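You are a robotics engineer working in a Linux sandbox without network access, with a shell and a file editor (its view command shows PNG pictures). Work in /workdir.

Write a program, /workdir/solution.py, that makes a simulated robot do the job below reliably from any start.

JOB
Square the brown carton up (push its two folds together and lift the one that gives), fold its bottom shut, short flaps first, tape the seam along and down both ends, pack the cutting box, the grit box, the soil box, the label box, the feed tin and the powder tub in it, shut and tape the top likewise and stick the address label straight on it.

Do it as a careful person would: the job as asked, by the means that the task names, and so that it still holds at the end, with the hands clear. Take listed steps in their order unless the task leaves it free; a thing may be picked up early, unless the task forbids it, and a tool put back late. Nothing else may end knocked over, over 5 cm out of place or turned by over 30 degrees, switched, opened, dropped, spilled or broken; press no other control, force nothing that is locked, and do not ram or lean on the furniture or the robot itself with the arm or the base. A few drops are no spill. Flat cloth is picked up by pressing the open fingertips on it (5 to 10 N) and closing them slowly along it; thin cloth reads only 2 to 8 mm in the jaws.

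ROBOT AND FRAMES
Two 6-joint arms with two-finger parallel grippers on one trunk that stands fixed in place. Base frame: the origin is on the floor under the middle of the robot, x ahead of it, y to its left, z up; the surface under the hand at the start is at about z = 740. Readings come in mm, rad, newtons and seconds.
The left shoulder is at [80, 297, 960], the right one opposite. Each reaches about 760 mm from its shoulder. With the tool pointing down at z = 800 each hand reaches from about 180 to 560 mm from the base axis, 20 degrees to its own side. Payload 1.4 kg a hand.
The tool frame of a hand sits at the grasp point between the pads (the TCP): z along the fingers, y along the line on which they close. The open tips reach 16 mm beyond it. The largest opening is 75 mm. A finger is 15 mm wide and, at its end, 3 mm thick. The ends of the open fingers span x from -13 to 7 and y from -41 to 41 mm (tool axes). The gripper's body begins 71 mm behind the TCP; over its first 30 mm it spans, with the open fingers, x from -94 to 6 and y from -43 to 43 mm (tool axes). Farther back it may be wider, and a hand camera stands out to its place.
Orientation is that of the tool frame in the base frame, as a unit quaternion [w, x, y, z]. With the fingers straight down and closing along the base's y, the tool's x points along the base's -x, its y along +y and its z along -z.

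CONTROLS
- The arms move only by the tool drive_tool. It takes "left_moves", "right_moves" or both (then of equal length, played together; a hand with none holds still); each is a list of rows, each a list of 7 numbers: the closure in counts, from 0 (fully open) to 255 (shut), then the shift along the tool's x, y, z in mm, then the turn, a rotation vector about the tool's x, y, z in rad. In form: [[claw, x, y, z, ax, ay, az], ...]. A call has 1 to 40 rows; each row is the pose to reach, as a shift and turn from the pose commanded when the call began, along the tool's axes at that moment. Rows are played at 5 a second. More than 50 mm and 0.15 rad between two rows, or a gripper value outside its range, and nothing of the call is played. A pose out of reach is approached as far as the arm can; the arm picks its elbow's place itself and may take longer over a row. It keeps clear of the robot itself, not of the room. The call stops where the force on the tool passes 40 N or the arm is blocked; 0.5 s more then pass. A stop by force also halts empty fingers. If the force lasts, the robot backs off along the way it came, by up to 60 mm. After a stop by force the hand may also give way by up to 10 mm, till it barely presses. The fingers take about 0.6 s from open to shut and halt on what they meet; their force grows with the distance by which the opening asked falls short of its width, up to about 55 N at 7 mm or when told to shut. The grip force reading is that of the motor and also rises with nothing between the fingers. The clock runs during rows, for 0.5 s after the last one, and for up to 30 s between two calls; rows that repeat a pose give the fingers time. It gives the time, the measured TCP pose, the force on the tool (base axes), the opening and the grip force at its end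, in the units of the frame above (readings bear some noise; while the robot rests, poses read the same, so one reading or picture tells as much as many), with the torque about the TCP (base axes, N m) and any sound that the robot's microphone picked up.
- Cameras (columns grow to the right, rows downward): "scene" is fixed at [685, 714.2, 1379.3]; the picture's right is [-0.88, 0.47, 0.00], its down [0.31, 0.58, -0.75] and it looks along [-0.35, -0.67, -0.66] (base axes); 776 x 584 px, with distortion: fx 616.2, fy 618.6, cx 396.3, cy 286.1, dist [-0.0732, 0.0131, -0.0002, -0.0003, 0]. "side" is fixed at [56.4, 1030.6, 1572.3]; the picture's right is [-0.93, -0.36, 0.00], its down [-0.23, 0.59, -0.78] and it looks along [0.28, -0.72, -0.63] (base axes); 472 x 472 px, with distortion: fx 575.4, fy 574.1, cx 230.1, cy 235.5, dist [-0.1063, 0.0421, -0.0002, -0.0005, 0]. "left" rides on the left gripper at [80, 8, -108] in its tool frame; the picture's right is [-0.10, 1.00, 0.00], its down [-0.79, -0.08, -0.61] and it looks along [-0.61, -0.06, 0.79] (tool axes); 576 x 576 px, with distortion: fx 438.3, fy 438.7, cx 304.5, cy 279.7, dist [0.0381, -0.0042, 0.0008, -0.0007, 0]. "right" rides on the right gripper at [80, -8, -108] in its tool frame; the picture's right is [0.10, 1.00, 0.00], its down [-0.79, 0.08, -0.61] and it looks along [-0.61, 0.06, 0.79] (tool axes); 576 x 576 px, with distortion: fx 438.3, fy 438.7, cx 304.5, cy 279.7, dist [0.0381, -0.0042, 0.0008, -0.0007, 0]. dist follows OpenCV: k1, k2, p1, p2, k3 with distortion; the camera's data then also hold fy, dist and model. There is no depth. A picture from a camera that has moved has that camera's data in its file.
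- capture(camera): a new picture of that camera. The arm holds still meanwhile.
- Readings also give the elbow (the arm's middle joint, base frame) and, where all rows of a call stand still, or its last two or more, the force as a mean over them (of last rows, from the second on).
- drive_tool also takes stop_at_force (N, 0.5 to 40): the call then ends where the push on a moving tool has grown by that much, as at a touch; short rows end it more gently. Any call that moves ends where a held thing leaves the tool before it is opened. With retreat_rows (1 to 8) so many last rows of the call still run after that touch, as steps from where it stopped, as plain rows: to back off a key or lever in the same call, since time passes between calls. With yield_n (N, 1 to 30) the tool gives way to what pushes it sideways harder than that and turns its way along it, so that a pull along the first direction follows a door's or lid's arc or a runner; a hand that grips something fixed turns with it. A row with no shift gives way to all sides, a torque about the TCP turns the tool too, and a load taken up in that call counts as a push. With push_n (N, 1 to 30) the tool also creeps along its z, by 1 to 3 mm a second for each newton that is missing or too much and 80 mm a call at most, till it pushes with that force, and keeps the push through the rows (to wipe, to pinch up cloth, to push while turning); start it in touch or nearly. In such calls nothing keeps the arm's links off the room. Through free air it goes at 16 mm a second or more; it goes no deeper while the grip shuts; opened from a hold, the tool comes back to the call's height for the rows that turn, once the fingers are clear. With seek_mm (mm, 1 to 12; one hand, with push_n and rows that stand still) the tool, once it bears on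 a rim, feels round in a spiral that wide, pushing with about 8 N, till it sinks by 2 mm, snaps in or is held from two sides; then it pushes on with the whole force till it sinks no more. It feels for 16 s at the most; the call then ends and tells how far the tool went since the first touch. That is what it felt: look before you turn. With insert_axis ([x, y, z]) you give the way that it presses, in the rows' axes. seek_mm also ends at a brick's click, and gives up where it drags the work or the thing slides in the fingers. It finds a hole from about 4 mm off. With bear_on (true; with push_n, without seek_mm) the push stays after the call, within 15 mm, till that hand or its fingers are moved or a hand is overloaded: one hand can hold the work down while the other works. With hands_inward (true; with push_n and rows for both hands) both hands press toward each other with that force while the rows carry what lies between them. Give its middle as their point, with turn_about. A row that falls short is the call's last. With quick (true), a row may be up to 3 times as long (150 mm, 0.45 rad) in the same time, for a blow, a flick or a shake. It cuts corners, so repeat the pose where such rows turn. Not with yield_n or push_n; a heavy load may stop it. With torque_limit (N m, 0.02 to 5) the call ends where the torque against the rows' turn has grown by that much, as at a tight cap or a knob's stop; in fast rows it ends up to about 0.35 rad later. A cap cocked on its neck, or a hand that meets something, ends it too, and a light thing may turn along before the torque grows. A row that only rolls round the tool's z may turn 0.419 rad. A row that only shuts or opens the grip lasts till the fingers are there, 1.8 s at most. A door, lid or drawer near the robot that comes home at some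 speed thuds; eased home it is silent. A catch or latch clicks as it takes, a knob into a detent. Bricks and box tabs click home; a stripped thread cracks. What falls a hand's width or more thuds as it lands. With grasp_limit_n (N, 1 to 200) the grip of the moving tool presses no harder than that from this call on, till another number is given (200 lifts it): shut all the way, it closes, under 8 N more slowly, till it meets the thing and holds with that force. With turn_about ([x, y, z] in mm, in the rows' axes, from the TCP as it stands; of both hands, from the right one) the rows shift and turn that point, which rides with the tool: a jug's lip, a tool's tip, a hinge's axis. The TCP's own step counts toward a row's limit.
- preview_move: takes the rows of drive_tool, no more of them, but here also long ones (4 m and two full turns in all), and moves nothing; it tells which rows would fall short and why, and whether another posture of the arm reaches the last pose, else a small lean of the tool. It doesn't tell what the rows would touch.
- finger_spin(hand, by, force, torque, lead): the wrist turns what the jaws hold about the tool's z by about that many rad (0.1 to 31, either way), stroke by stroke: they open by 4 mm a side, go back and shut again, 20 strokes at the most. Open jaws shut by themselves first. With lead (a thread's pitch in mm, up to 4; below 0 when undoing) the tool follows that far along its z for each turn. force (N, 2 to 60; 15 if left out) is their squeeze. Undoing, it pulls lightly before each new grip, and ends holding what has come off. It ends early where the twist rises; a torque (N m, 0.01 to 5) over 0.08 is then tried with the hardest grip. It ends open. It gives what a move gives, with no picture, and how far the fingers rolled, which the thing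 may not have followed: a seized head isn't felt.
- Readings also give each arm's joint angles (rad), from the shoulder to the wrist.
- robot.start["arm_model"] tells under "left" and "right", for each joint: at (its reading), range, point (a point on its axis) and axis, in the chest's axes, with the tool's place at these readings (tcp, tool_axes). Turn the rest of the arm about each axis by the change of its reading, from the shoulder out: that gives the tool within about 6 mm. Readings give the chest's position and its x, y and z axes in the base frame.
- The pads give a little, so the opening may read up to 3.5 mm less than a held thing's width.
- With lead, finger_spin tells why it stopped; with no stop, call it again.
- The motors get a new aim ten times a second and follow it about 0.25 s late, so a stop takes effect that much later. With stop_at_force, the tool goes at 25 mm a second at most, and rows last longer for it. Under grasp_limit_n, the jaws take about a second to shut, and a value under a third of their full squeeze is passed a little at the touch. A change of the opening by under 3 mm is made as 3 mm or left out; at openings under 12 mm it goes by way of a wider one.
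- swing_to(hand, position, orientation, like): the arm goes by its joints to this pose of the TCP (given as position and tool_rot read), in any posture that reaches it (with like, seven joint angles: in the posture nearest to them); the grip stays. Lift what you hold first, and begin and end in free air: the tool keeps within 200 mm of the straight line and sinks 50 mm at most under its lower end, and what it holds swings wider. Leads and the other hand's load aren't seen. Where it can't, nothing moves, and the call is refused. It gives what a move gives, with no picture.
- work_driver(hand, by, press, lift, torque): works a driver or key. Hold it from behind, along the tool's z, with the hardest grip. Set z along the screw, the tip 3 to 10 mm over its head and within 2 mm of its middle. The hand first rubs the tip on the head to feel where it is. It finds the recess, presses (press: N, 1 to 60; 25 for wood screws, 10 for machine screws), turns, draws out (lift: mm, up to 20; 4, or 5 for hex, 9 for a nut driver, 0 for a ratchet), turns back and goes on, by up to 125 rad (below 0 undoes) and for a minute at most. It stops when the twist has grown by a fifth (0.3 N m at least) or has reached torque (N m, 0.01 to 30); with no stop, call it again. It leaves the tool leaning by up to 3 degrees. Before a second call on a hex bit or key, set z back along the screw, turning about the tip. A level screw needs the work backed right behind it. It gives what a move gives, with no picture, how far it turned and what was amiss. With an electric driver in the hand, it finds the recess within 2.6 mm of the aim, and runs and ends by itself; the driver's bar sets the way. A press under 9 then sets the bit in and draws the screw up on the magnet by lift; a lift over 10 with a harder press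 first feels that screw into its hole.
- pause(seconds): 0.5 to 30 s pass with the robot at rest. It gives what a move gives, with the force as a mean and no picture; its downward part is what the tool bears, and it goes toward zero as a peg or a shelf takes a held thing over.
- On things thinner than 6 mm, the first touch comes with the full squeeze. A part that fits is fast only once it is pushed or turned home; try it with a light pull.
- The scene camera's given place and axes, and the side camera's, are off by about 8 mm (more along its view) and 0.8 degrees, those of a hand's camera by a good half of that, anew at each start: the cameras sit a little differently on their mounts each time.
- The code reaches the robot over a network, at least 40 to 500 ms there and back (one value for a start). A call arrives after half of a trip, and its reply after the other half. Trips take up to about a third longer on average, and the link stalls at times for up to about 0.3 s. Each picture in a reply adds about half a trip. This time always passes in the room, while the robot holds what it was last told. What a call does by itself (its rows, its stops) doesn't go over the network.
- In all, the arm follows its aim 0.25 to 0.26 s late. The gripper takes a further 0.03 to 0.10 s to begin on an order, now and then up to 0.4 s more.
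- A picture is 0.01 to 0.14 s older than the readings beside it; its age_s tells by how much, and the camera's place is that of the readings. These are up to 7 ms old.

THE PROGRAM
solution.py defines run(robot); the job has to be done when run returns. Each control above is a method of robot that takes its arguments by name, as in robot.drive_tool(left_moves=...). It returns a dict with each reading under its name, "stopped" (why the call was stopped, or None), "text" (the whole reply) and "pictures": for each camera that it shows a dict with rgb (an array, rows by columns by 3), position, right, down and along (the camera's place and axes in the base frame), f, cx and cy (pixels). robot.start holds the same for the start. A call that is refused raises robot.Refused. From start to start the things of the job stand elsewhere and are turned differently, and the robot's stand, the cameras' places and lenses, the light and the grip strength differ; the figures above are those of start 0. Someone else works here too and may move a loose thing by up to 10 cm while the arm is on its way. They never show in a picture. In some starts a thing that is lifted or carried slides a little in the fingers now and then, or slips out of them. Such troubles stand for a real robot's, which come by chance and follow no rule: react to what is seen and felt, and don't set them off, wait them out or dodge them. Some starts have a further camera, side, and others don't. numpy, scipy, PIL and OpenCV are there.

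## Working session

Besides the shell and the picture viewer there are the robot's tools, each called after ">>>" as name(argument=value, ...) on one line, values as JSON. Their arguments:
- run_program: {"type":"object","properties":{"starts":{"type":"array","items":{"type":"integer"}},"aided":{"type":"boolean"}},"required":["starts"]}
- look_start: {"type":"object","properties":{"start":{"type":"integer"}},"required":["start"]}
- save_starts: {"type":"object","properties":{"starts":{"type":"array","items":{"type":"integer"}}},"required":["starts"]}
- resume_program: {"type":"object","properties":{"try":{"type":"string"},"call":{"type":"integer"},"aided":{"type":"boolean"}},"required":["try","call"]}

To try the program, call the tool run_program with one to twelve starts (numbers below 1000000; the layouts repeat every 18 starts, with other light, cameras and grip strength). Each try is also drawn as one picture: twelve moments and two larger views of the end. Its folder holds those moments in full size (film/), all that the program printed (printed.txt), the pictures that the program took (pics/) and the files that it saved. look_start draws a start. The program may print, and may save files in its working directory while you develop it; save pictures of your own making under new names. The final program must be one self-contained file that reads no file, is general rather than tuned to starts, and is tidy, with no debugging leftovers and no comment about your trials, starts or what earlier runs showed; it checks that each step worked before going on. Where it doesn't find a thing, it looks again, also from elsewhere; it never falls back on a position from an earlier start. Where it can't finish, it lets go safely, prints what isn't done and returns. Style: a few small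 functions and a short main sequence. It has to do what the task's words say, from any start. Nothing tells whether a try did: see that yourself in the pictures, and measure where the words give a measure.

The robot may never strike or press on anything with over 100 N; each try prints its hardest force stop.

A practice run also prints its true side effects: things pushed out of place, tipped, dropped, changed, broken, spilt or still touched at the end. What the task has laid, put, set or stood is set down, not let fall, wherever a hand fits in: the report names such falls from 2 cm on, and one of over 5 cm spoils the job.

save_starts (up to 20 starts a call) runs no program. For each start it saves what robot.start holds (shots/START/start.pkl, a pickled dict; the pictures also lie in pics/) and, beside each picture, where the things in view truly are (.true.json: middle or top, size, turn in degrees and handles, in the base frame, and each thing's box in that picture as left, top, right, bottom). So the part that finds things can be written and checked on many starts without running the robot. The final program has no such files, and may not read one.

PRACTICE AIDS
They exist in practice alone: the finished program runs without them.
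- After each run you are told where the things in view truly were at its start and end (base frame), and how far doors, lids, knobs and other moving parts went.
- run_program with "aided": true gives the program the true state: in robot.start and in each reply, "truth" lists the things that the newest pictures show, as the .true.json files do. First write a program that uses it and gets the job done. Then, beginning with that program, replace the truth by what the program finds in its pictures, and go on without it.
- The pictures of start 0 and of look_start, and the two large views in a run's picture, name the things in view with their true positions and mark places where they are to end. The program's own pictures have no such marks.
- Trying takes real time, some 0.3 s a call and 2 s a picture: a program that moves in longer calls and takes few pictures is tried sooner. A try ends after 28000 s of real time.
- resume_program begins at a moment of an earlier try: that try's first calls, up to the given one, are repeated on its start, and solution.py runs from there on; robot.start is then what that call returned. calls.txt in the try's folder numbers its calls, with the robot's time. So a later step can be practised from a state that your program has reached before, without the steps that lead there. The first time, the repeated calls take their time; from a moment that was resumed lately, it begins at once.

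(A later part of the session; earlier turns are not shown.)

View /workdir/pics/a.png

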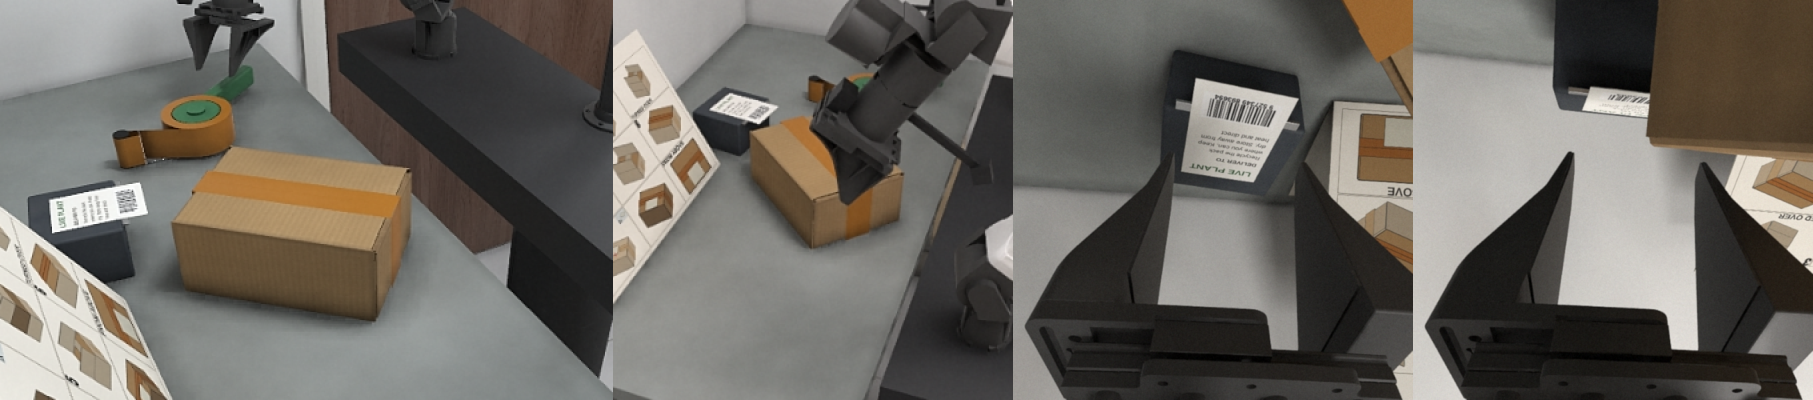

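```bash
cd /workdir; wc src/*.py dev/*.py; cat src/a_geo.py src/b_arm.py
```

```text
   212   1167   7638 src/a_geo.py
   278   1752  14667 src/b_arm.py
    37    241   1614 src/c_model.py
   200   1479  11224 src/d_calib.py
   195   1570  10739 src/f_square.py
   119   1022   7302 src/g_turn.py
   125   1053   7348 src/h_shut.py
   100    832   5664 src/i_tape.py
   134   1042   7752 src/j_pack.py
   106    519   7656 dev/aid.py
    73    261   4944 dev/ba.py
    97    406   6352 dev/bot2.py
    48    187   3462 dev/calib.py
    15     41   1055 dev/exp.py
    28    106   1878 dev/fit1.py
    28    106   1889 dev/fit2.py
    17     55    975 dev/fl.py
    13     51    859 dev/fr.py
    15     64    919 dev/fr2.py
    27     98   1702 dev/gauge.py
    42    146   2431 dev/kin.py
    16     81    947 dev/lay.py
     4      9    248 dev/lib.py
    22     68   1245 dev/plan18.py
    89    358   5221 dev/rob.py
     7     57    626 dev/sh.py
    33    141   3236 dev/survey.py
    25     89   1346 dev/t1.py
    14     45    745 dev/t10.py
    18     47    945 dev/t2.py
     6     17    328 dev/t3.py
    23     69   1220 dev/t4.py
    18     49    917 dev/t5.py
     6     16    270 dev/t6.py
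    16     64   1060 dev/t7.py
    15     72    878 dev/t8.py
    17     60   1044 dev/t9.py
    51    228   2875 dev/tape.py
    16     50    904 dev/tcal.py
    15     66    911 dev/truecam.py
  2320  13784 133036 total
"""Makes up a flat carton, packs it, tapes it and labels it. Lengths are mm, forces N, frames 4x4 matrices."""
import heapq
import itertools
import re
from types import SimpleNamespace as Record

import cv2
import numpy as np
from scipy import ndimage, optimize, sparse
from scipy.spatial.transform import Rotation

A = np.array
X, Y, Z = EYE = np.eye(3)
TABLE = 740.


class Failed(Exception):
    """A step that did not work and cannot be made good."""


# ---------------------------------------------------------------- geometry

def norm(v):
    return np.linalg.norm(v, axis=-1)


def unit(v):
    return np.asarray(v, float) / (norm(v)[..., None] + 1e-12)


def sin(degrees):
    return np.sin(np.radians(degrees))


def cos(degrees):
    return np.cos(np.radians(degrees))


def skew(v):
    return np.cross(EYE, np.asarray(v, float)[..., None, :])


def rot(vector):
    angle, K = norm(vector)[..., None, None], skew(unit(vector))
    return EYE + np.sin(angle) * K + (1 - np.cos(angle)) * K @ K


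def rotvec(R):
    return Rotation.from_matrix(R.reshape(-1, 3, 3)).as_rotvec().reshape(R.shape[:-1])


def turn(axis, degrees):
    return rot(np.radians(degrees)[..., None] * axis)


def angle(a, b):
    """Degrees between two directions."""
    return np.degrees(np.arccos(np.clip((unit(a) * unit(b)).sum(-1), -1, 1)))


def apart(R, S):
    """Degrees between two orientations."""
    return np.degrees(np.arccos(np.clip(((R * S).sum((-1, -2)) - 1) / 2, -1, 1)))


def heading(v):
    return np.degrees(np.arctan2(v[..., 1], v[..., 0]))


def axes(z, x):
    """The orientation with this z axis whose x axis is nearest to x."""
    y = unit(np.cross(z, x))
    return np.stack(np.broadcast_arrays(np.cross(y, unit(z)), y, unit(z)), -1)


def pose(p=(0, 0, 0), R=EYE):
    T = np.zeros(np.broadcast_shapes(np.shape(p)[:-1], R.shape[:-2]) + (4, 4))
    T[..., :3, :3], T[..., :3, 3], T[..., 3, 3] = R, p, 1
    return T


def pos(T):
    return T[..., :3, 3]


def ori(T):
    return T[..., :3, :3]


inv = np.linalg.inv


def times(R, v):
    return (R @ np.asarray(v, float)[..., None])[..., 0]


def apply(T, points):
    return times(ori(T), points) + pos(T)


def moved(T, shift):
    return pose(pos(T) + shift, ori(T))


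def placed(point, R, offset):
    """The pose with orientation R whose own point `offset` lies at `point`."""
    return pose(point - times(R, offset), R)


def between(T, U, part, offset=(0, 0, 0)):
    """Poses on the way from T to U on which their point `offset` goes straight."""
    part = np.asarray(part, float)[..., None]
    R = ori(T) @ rot(part * rotvec(ori(T).swapaxes(-1, -2) @ ori(U)))
    return placed((1 - part) * apply(T, offset) + part * apply(U, offset), R, offset)


def box(T, size):
    return Record(T=T, half=A(size, float) / 2)


# ---------------------------------------------------------------- the arms' build

HANDS = ('left', 'right')
SIDE = {'left': 1, 'right': -1}
DOWN = axes(-Z, -X)
FORWARD = axes(X, -Z)
TIP = A([-1., 0, 16])
JOINTS = ((Z, (60, 0, 960)), (Y, (20, 0, 0)), (Y, (0, 0, 264)), (Y, (245, 0, 60)), (Z, (74, 0, 0)), (X, (0, 0, 0)))
LOW = A([-2.5, -1.536, .3, -1.536, -1.536, -2.059])
HIGH = A([2.5, 2.059, 3.054, 1.536, 1.536, 2.059])
STIFFNESS = A([80, 80, 80, 10, 10, 10.])                  # of the motors, N m / rad
FLEX = np.radians([.05, .05, .03, .35, 1.4, .6])          # behind the motors, rad / N m
GIVE = FLEX / 2                                           # the same under a load on the tool
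FRICTION = np.radians([.27, .57, .55, .45, .48, .39])     # how far a joint trails its command
MASSES = ((1, (0, 0, 132), 1.4), (2, (122, 0, 55), 1.), (3, (40, 0, 20), .45), (4, (0, 0, 0), .4), (5, (70, 0, 0), .7))


def links(hand, q):
    """The frames of the six links and of the tool."""
    T, frames = pose(300 * SIDE[hand] * Y), []
    for (axis, offset), a in zip(JOINTS, np.moveaxis(q - [0, 0, np.pi / 2, 0, 0, 0], -1, 0)):
        T = T @ pose(offset, rot(a[..., None] * axis))
        frames.append(T)
    return frames + [T @ pose((166.3, 0, -44), FORWARD)]


def joints(hand, T):
    """The joint angles for a tool pose, and their least margin to a limit (below 0: out of reach)."""
    x, y, z = np.moveaxis(apply(T, (-44, 0, -166.3)) - (60, 300 * SIDE[hand], 960), -1, 0)
    swivel = np.arctan2(y, x)
    R = rot(-swivel[..., None] * Z) @ ori(T) @ FORWARD.T
    pitch = np.arctan2(-R[..., 2, 0], R[..., 0, 0])
    out, up, fore = np.hypot(x, y) - 20 - 74 * np.cos(pitch), z + 74 * np.sin(pitch), np.hypot(245, 60)
    bend = np.arccos(np.clip((out ** 2 + up ** 2 - 264 ** 2 - fore ** 2) / (2 * 264 * fore), -1, 1))
    shoulder = np.arctan2(out, up) - np.arctan2(fore * np.sin(bend), 264 + fore * np.cos(bend))
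    elbow = bend + np.arctan2(60, 245)
    q = np.stack([swivel, shoulder, elbow, (pitch - shoulder - elbow + 1.5 * np.pi) % (2 * np.pi) - np.pi,
                  np.arcsin(np.clip(R[..., 1, 0], -1, 1)), np.arctan2(-R[..., 1, 2], R[..., 1, 1])], -1)
    return q, np.minimum(np.minimum(q - LOW, HIGH - q).min(-1), (264 + fore - np.hypot(out, up)) / 100)


def torques(frames, point, force):
    """The joint torques (N m) of a force that acts at a point."""
    return np.stack([(times(ori(T), axis) * np.cross(point - pos(T), force)).sum(-1) / 1000
                     for T, (axis, _) in zip(frames, JOINTS)], -1)


def sag(frames):
    """How far the joints bend under the arm's own weight."""
    return FLEX * sum(torques(frames, apply(frames[k], centre), -9.81 * mass * Z) * (np.arange(6) <= k)
                      for k, centre, mass in MASSES)


def hull(hand, width):
    """Balls that outline an arm, as rows of link, x, y, z and radius."""
    balls = [(1, 0, 0, z, 42) for z in (130, 200, 264)] + [(2, x, 0, 60, 38) for x in (60, 120, 180, 245)]
    balls += [(3, 40, 0, 45, 35), (3, 74, 0, 58, 38), (4, 0, 0, 0, 34), (4, 45, 0, 0, 34),
              (6, 80, 8 * SIDE[hand], -108, 21), (6, 52, 0, -115, 9), (6, 36, 0, -117, 9), (6, 20, 0, -120, 9)]
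    balls += [(6, x, y, -80, 10) for x in (-84, -58, -30, -4) for y in (-33, 0, 33)]
    balls += [(6, x, side * (width / 2 + 22), -66, 9) for x in (-85, -58, -30, -3) for side in (-1, 1)]
    for z, back, thick in ((14.5, -8, 3), (0, -17, 6), (-20, -30, 9), (-35, -48, 15), (-52, -75, 24)):
        balls += [(6, x, side * (width + thick) / 2, z, thick / 2) for side in (-1, 1)
                  for x in np.linspace(back + thick / 2, 6 - thick / 2, 2 if z > -10 else 3)]
    return A(balls, float)


def ball_centres(hand, q, balls):
    frames = np.stack(links(hand, q), -3)
    return apply(frames[..., balls[:, 0].astype(int), :, :], balls[:, 1:4])


def clearance(points, boxes, table=True):
    """Each point's distance from the table top and the nearest box (below 0: inside)."""
    flat = points.reshape(-1, 3).astype(np.float32)
    least = flat[:, 2] - np.float32(TABLE if table else 0)
    for b in boxes:
        d = np.abs(ori(b.T).T.astype(np.float32) @ (flat - pos(b.T).astype(np.float32)).T) - b.half[:, None].astype(np.float32)
        least = np.minimum(least, np.sqrt((np.maximum(d, 0) ** 2).sum(0)) + np.minimum(d.max(0), 0))
    return least.reshape(points.shape[:-1])


def spread_orientations():
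    k = np.arange(260)
    z = times(turn(Z, 137.508 * k), np.stack([np.sqrt(1 - (k / 130 - .996) ** 2), 0 * k, k / 130 - .996], -1))
    z = z[(z[:, 2] < .2) & (z[:, 0] > -.45)]
    return (axes(z, X + Z + .01 * Y)[:, None] @ turn(Z, np.arange(0, 360, 18))).reshape(-1, 3, 3)


ORIENTATIONS = spread_orientations()
PLATFORM = box(pose((0, 0, 890)), (300, 860, 60))

COLUMNS = [box(pose((60, y, 950)), (90, 90, 70)) for y in (-300, 300)]

# ---------------------------------------------------------------- moving the arms

class Arm:
    """One arm: where it truly is, where it is meant to be, and the command that puts it there."""

    def __init__(self, hand, error):
        self.hand, self.side = hand, SIDE[hand]
        self.error = error              # joint zeros, place of the foot, seat of the camera
        self.width, self.force = 75., np.zeros(3)
        self.point = TIP                # where the force acts, in the tool's frame
        self.load = []                  # balls round what is held
        self.weight, self.centre = 0., TIP
        self.sense, self.trim = np.zeros(6), np.zeros(6)

    def take(self, reply):
        w, x, y, z = reply[self.hand + '_tool_rot']
        self.read = pose(reply[self.hand + '_position'], Rotation.from_quat([x, y, z, w]).as_matrix())
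        self.opening, self.felt = reply[self.hand + '_width'], A(reply[self.hand + '_ft_force'])

    @property
    def bent(self):
        q = joints(self.hand, self.read)[0]
        frames = links(self.hand, q)
        return q + sag(frames) - GIVE * self.torque(frames, self.force, self.point)

    def torque(self, frames, force, point):
        return torques(frames, apply(frames[-1], point), force) + torques(frames, apply(frames[-1], self.centre), self.weight * Z)

    @property
    def T(self):
        return moved(links(self.hand, self.bent + self.error[:6])[-1], self.error[6:9])

    def angles(self, T, force=np.zeros(3), point=None):
        """The readings that belong to a true pose, the lead that makes a force there, and the margin to the limits."""
        T = moved(T, -self.error[6:9])
        q, margin = joints(self.hand, T)
        frames = links(self.hand, q)
        torque = self.torque(frames, force, self.point if point is None else point)
        q = q - self.error[:6] - sag(frames) + GIVE * torque
        lead = torque / STIFFNESS
        return q, lead, np.minimum(np.minimum(q + lead - LOW, HIGH - q - lead).min(-1), np.maximum(margin, 0) * 3 + margin)

    def balls(self, width=None):
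        return np.vstack([hull(self.hand, self.width if width is None else width)] + [(6, *b) for b in self.load])

    def forget(self):
        """After a stop the robot takes the measured pose for its command."""
        self.raw, self.aim = self.read, self.T
        self.force, self.sense, self.trim = np.zeros(3), np.zeros(6), np.zeros(6)

    def commands(self, path, forces):
        """Joint commands along a path that make up for the joints' errors, friction and softness."""
        q, lead, _ = self.angles(path, forces)
        last, rows = self.angles(self.aim, self.force)[0], []
        for now, push in zip(q, lead):
            step, last = now - last, now
            self.trim = self.trim * np.exp(-np.abs(step) / np.where(step * self.trim < 0, .003, .1))
            self.sense = np.clip(self.sense + step / .003, -1, 1)
            rows.append(now + push + FRICTION * self.sense + self.trim)
        return np.clip(rows, LOW + .01, HIGH - .01)


class Rig:
    """The robot, moved by true poses and by the forces that the hands are to exert."""

    def __init__(self, robot):
        self.robot, self.error = robot, np.zeros(42)
        self.errors = {name: self.error[slot] for name, slot in SLOTS.items()}
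        self.fixed = [name for name in robot.start['pictures'] if name not in HANDS]
        self.arms = [Arm(hand, self.errors[hand]) for hand in HANDS]
        self.left, self.right = self.arms
        self.take(robot.start)
        for arm in self.arms:
            self.zero(arm)

    def take(self, reply):
        self.clock = reply.get('clock', getattr(self, 'clock', 0))
        for arm in self.arms:
            if arm.hand + '_position' in reply:
                arm.take(reply)

    def call(self, name, **arguments):
        reply = getattr(self.robot, name)(**arguments)
        self.take(reply)
        return reply

    def other(self, arm):
        return self.right if arm is self.left else self.left

    def shoot(self, name):
        return Shot(self, name, self.call('capture', camera=name)['pictures'][name])

    def wait(self, seconds):
        self.call('pause', seconds=float(np.clip(seconds, .5, 30)))

    def zero(self, arm):
        """Makes the robot's command known by setting it to the pose that is read."""
        T = arm.read
        x, y, z, w = Rotation.from_matrix(ori(T)).as_quat()
        try:
            self.call('swing_to', hand=arm.hand, position=pos(T).tolist(), orientation=[w, x, y, z])
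            arm.unsure = False
        except self.robot.Refused:
            arm.unsure = True
        arm.forget()
        arm.raw = T

    def send(self, commands, widths=None, **options):
        """Plays joint commands {arm: rows}, with more rows where the steps are long. Tells why it stopped, if it did."""
        poses = {arm: np.concatenate([[arm.raw], links(arm.hand, q)[-1]]) for arm, q in commands.items()}
        steps = np.max([np.maximum(norm(np.diff(pos(T), axis=0)) / 46, apart(ori(T[1:]), ori(T[:-1])) / 8)
                        for T in poses.values()], axis=0)
        index, part = A([(i, (k + 1) / n) for i, n in enumerate(np.floor(steps).astype(int) + 1) for k in range(n)]).T
        for first in range(0, len(index), 40):
            i, moves, ends = index[first:first + 40].astype(int), {}, {}
            for arm, T in poses.items():
                rows = between(T[i], T[i + 1], part[first:first + 40])
                ends[arm], rows = rows[-1], inv(arm.raw) @ rows
                width = widths[arm][i] if widths else np.full(len(i), arm.width)
                moves[arm.hand + '_moves'] = np.c_[np.clip(255 * (1 - width / 75), 0, 255), pos(rows), rotvec(ori(rows))].tolist()
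            reply = self.call('drive_tool', **moves, **options)
            for arm in poses:
                arm.raw = ends[arm]
            if reply['stopped']:
                return self.after_stop(reply, commands, widths, i)
            if 'out of reach' in reply['text']:
                for arm in poses:
                    self.zero(arm)
                return 'out of reach'

    def after_stop(self, reply, commands, widths, index):
        """A stop slackens both arms: renews the push of one that stood still, and goes on if nothing was amiss."""
        for arm in self.arms:
            arm.raw = arm.read
        row = re.search(r'stopped in row (\d+)', reply['text'])
        rest = slice(index[int(row[1]) - 1 if row else -1], None)
        still = {arm: arm.commands(A([arm.aim] * 2), arm.force) for arm in self.arms if arm not in commands and arm.force.any()}
        harmless = 'left the tool' in reply['text'] and not any(arm.load for arm in commands)
        if not harmless:
            for arm in commands:
                arm.forget()
        if still:
            self.send(still)
        if harmless:
            return self.send({arm: q[rest] for arm, q in commands.items()}, widths and {arm: w[rest] for arm, w in widths.items()})
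        return reply['stopped']

    def move(self, paths, forces=None, speed=150, rest=0, widths=None, **options):
        """Moves arms together along {arm: poses}; the {arm: forces} that they exert and their widths change from pose to pose."""
        keys, states = {}, {}
        for arm, path in zip(paths, np.broadcast_arrays(*[np.reshape(path, (-1, 4, 4)) for path in paths.values()])):
            keys[arm] = np.concatenate([[arm.aim], path])
            states[arm] = np.tile(np.r_[arm.force, arm.width], (len(keys[arm]), 1))
            states[arm][1:, :3], states[arm][1:, 3] = (forces or {}).get(arm, arm.force), (widths or {}).get(arm, arm.width)
        spans = np.max([np.max([norm(np.diff(apply(T, arm.point), axis=0)) / speed,
                                apart(ori(T[1:]), ori(T[:-1])) / min(38, 12 + speed / 5),
                                norm(np.diff(states[arm], axis=0) / (12, 12, 12, 25))], axis=0) for arm, T in keys.items()], axis=0)
        clock = np.r_[0, np.cumsum(spans + 1e-6)]
        count = int(np.ceil(clock[-1] * 5))
        u = np.interp(np.arange(1, count + rest + 1) / count * clock[-1], clock, np.arange(len(clock)))
        i = np.minimum(u.astype(int), len(spans) - 1)
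        commands, openings = {}, {}
        for arm, T in keys.items():
            state = states[arm][i] + (u - i)[:, None] * (states[arm][i + 1] - states[arm][i])
            commands[arm], openings[arm] = arm.commands(between(T[i], T[i + 1], u - i, arm.point), state[:, :3]), state[:, 3]
            arm.aim, arm.force, arm.width = T[-1], state[-1, :3], state[-1, 3]
        return self.send(commands, openings, **options)

    def grip(self, arm, width, **options):
        arm.width = width
        return self.move({arm: arm.aim}, rest=3, **options)

    def settle(self, *arms, within=1., tries=4):
        """Corrects what is left of the position error of hands that touch nothing."""
        for _ in range(tries):
            commands = {}
            for arm in arms:
                if max(norm(apply(arm.T, arm.point) - apply(arm.aim, arm.point)), 2 * apart(ori(arm.T), ori(arm.aim))) > within:
                    now = joints(arm.hand, arm.read)[0]
                    want, lead, _ = arm.angles(arm.aim, arm.force)
                    short, lag = want - now, joints(arm.hand, arm.raw)[0] - now - lead
                    way = np.sign(short)
                    lag = np.where(np.abs(short) > .0008, way * np.maximum(way * lag, .75 * FRICTION), lag - short)
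                    arm.sense = np.clip(lag / FRICTION, -1, 1)
                    arm.trim = np.clip(lag - FRICTION * arm.sense, -.04, .04)
                    commands[arm] = arm.commands(A([arm.aim] * 2), arm.force)
            if not commands or self.send(commands):
                return

    def room(self, arm, q, balls, boxes, partner=None):
        """The free distance round each ball of an arm: to the boxes, and to the other arm at a pose (False: leave it out)."""
        centres = ball_centres(arm.hand, q, balls)
        room = clearance(centres, [PLATFORM, *COLUMNS] + boxes)
        local = apply(inv(links(arm.hand, q)[1])[..., None, :, :], centres)
        own = norm(local - np.clip(local[..., 2:], 0, 264) * Z) - 45
        room = np.where(balls[:, 0] > 3, np.minimum(room, own), room)
        if partner is not False:
            other = self.other(arm)
            theirs = other.balls()
            theirs = theirs[theirs[:, 4] > 4]
            points = ball_centres(other.hand, joints(other.hand, other.aim if partner is None else partner)[0], theirs)
            squares = (centres ** 2).sum(-1)[..., None] - 2 * centres @ points.T + (points ** 2).sum(-1)
            bulk = theirs[:, 4] + 8 + 10 * (theirs[:, 0] < 4) + 10 * (balls[:, :1] < 4)
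            room = np.minimum(room, (np.sqrt(np.abs(squares)) - bulk).min(-1))
        return room - balls[:, 4]

    def strain(self, arm, poses, boxes, force=np.zeros(3), width=None, partner=None, point=None):
        """A cost for each pose: near 0 with room to spare, over 20 at a joint's limit or in a collision."""
        point = arm.point if point is None else point
        q, _, margin = arm.angles(poses, force, point)
        cost = (np.maximum(0, .22 - margin) / .09) ** 2 + 50 * (margin < .02)
        balls = arm.balls(width)
        reach = np.where(balls[:, 0] < 6, 200, np.hypot(balls[:, 1] - point[0], balls[:, 3] - point[2]))
        balls, need, fit = balls[reach > 22], np.minimum(20, reach[reach > 22] / 5), margin > 0
        if fit.any():
            room = (self.room(arm, q[fit] + arm.error[:6], balls, boxes, partner) / need).min(-1)
            cost[fit] += 8 * np.maximum(0, 1 - room) ** 2 + 12 * (room < 0)
        return cost

    def travel(self, arm, goal, boxes, speed=200, rest=0):
        """Takes an arm round the boxes and the other arm to a pose."""
        ends = A([arm.aim, goal])
        lifts = [moved(ends, lift * Z - back * ends[:, :3, 2]) for lift, back in ((0, 60), (70, 0), (140, 0), (130, 80), (240, 0))]
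        spots = [pose((x, y * arm.side, z), turn(Y, -50) @ DOWN) for x in (330, 450) for y in (150, 380) for z in (1000, 1150)]
        nodes, margin = joints(arm.hand, np.concatenate([ends, *lifts, spots]))
        nodes = np.vstack([np.clip(nodes[:2], LOW, HIGH), nodes[2:][margin[2:] > .05]])
        balls = arm.balls()
        need = np.minimum(22, self.room(arm, nodes[:2], balls, boxes) - 1)
        origin = ball_centres(arm.hand, nodes[:2], balls)

        def leg(i, j):
            size = np.abs(nodes[i] - nodes[j]).max()
            return np.linspace(nodes[i], nodes[j], int(size / .04) + 2)

        def cost(i, j):
            q = leg(i, j)
            gone = norm(ball_centres(arm.hand, q, balls)[:, None] - origin)
            lack = np.minimum(22, (need + gone / 6).min(1)) - self.room(arm, q, balls, boxes)
            return ((np.maximum(0, lack.max(-1)) / 7) ** 3).sum()

        queue, done = [(0, True, (0,))], set()
        while True:
            total, checked, route = heapq.heappop(queue)
            if route[-1] in done:
                continue
            if not checked:
                heapq.heappush(queue, (total + cost(*route[-2:]), True, route))
            elif route[-1] == 1:
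                break
            else:
                done.add(route[-1])
                for j in set(range(len(nodes))) - done:
                    heapq.heappush(queue, (total + .1 + norm((nodes[j] - nodes[route[-1]]) * [1, 1, 1, .6, .6, .3]), False, route + (j,)))
        path = links(arm.hand, np.vstack([leg(i, j)[1:] for i, j in zip(route, route[1:])]))[-1]
        path[-1] = goal
        stopped = self.move({arm: path}, speed=speed, rest=rest)
        if arm.unsure:
            self.zero(arm)
            stopped = self.move({arm: goal})
        return stopped


def smoothest(orientations, costs, stiffness=1.):
    """Picks one orientation for each stage so that their costs and the turns between them are least."""
    keep = [np.argsort(c)[:500] for c in costs]
    options = [np.broadcast_to(orientations, (len(costs),) + orientations.shape[-3:][-3:])[i][k] for i, k in enumerate(keep)]
    total, back = costs[0][keep[0]], []
    for before, now, c, k in zip(options, options[1:], costs[1:], keep[1:]):
        turns = 3 - now.reshape(-1, 9) @ before.reshape(-1, 9).T
        ways = total + 15 * stiffness * turns
        back.append(ways.argmin(1))
        total = ways.min(1) + c[k]
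    picks = [total.argmin()]
    for b in back[::-1]:
        picks.insert(0, b[picks[0]])
    return A([o[i] for o, i in zip(options, picks)]), max(c[k[i]] for c, k, i in zip(costs, keep, picks))
```

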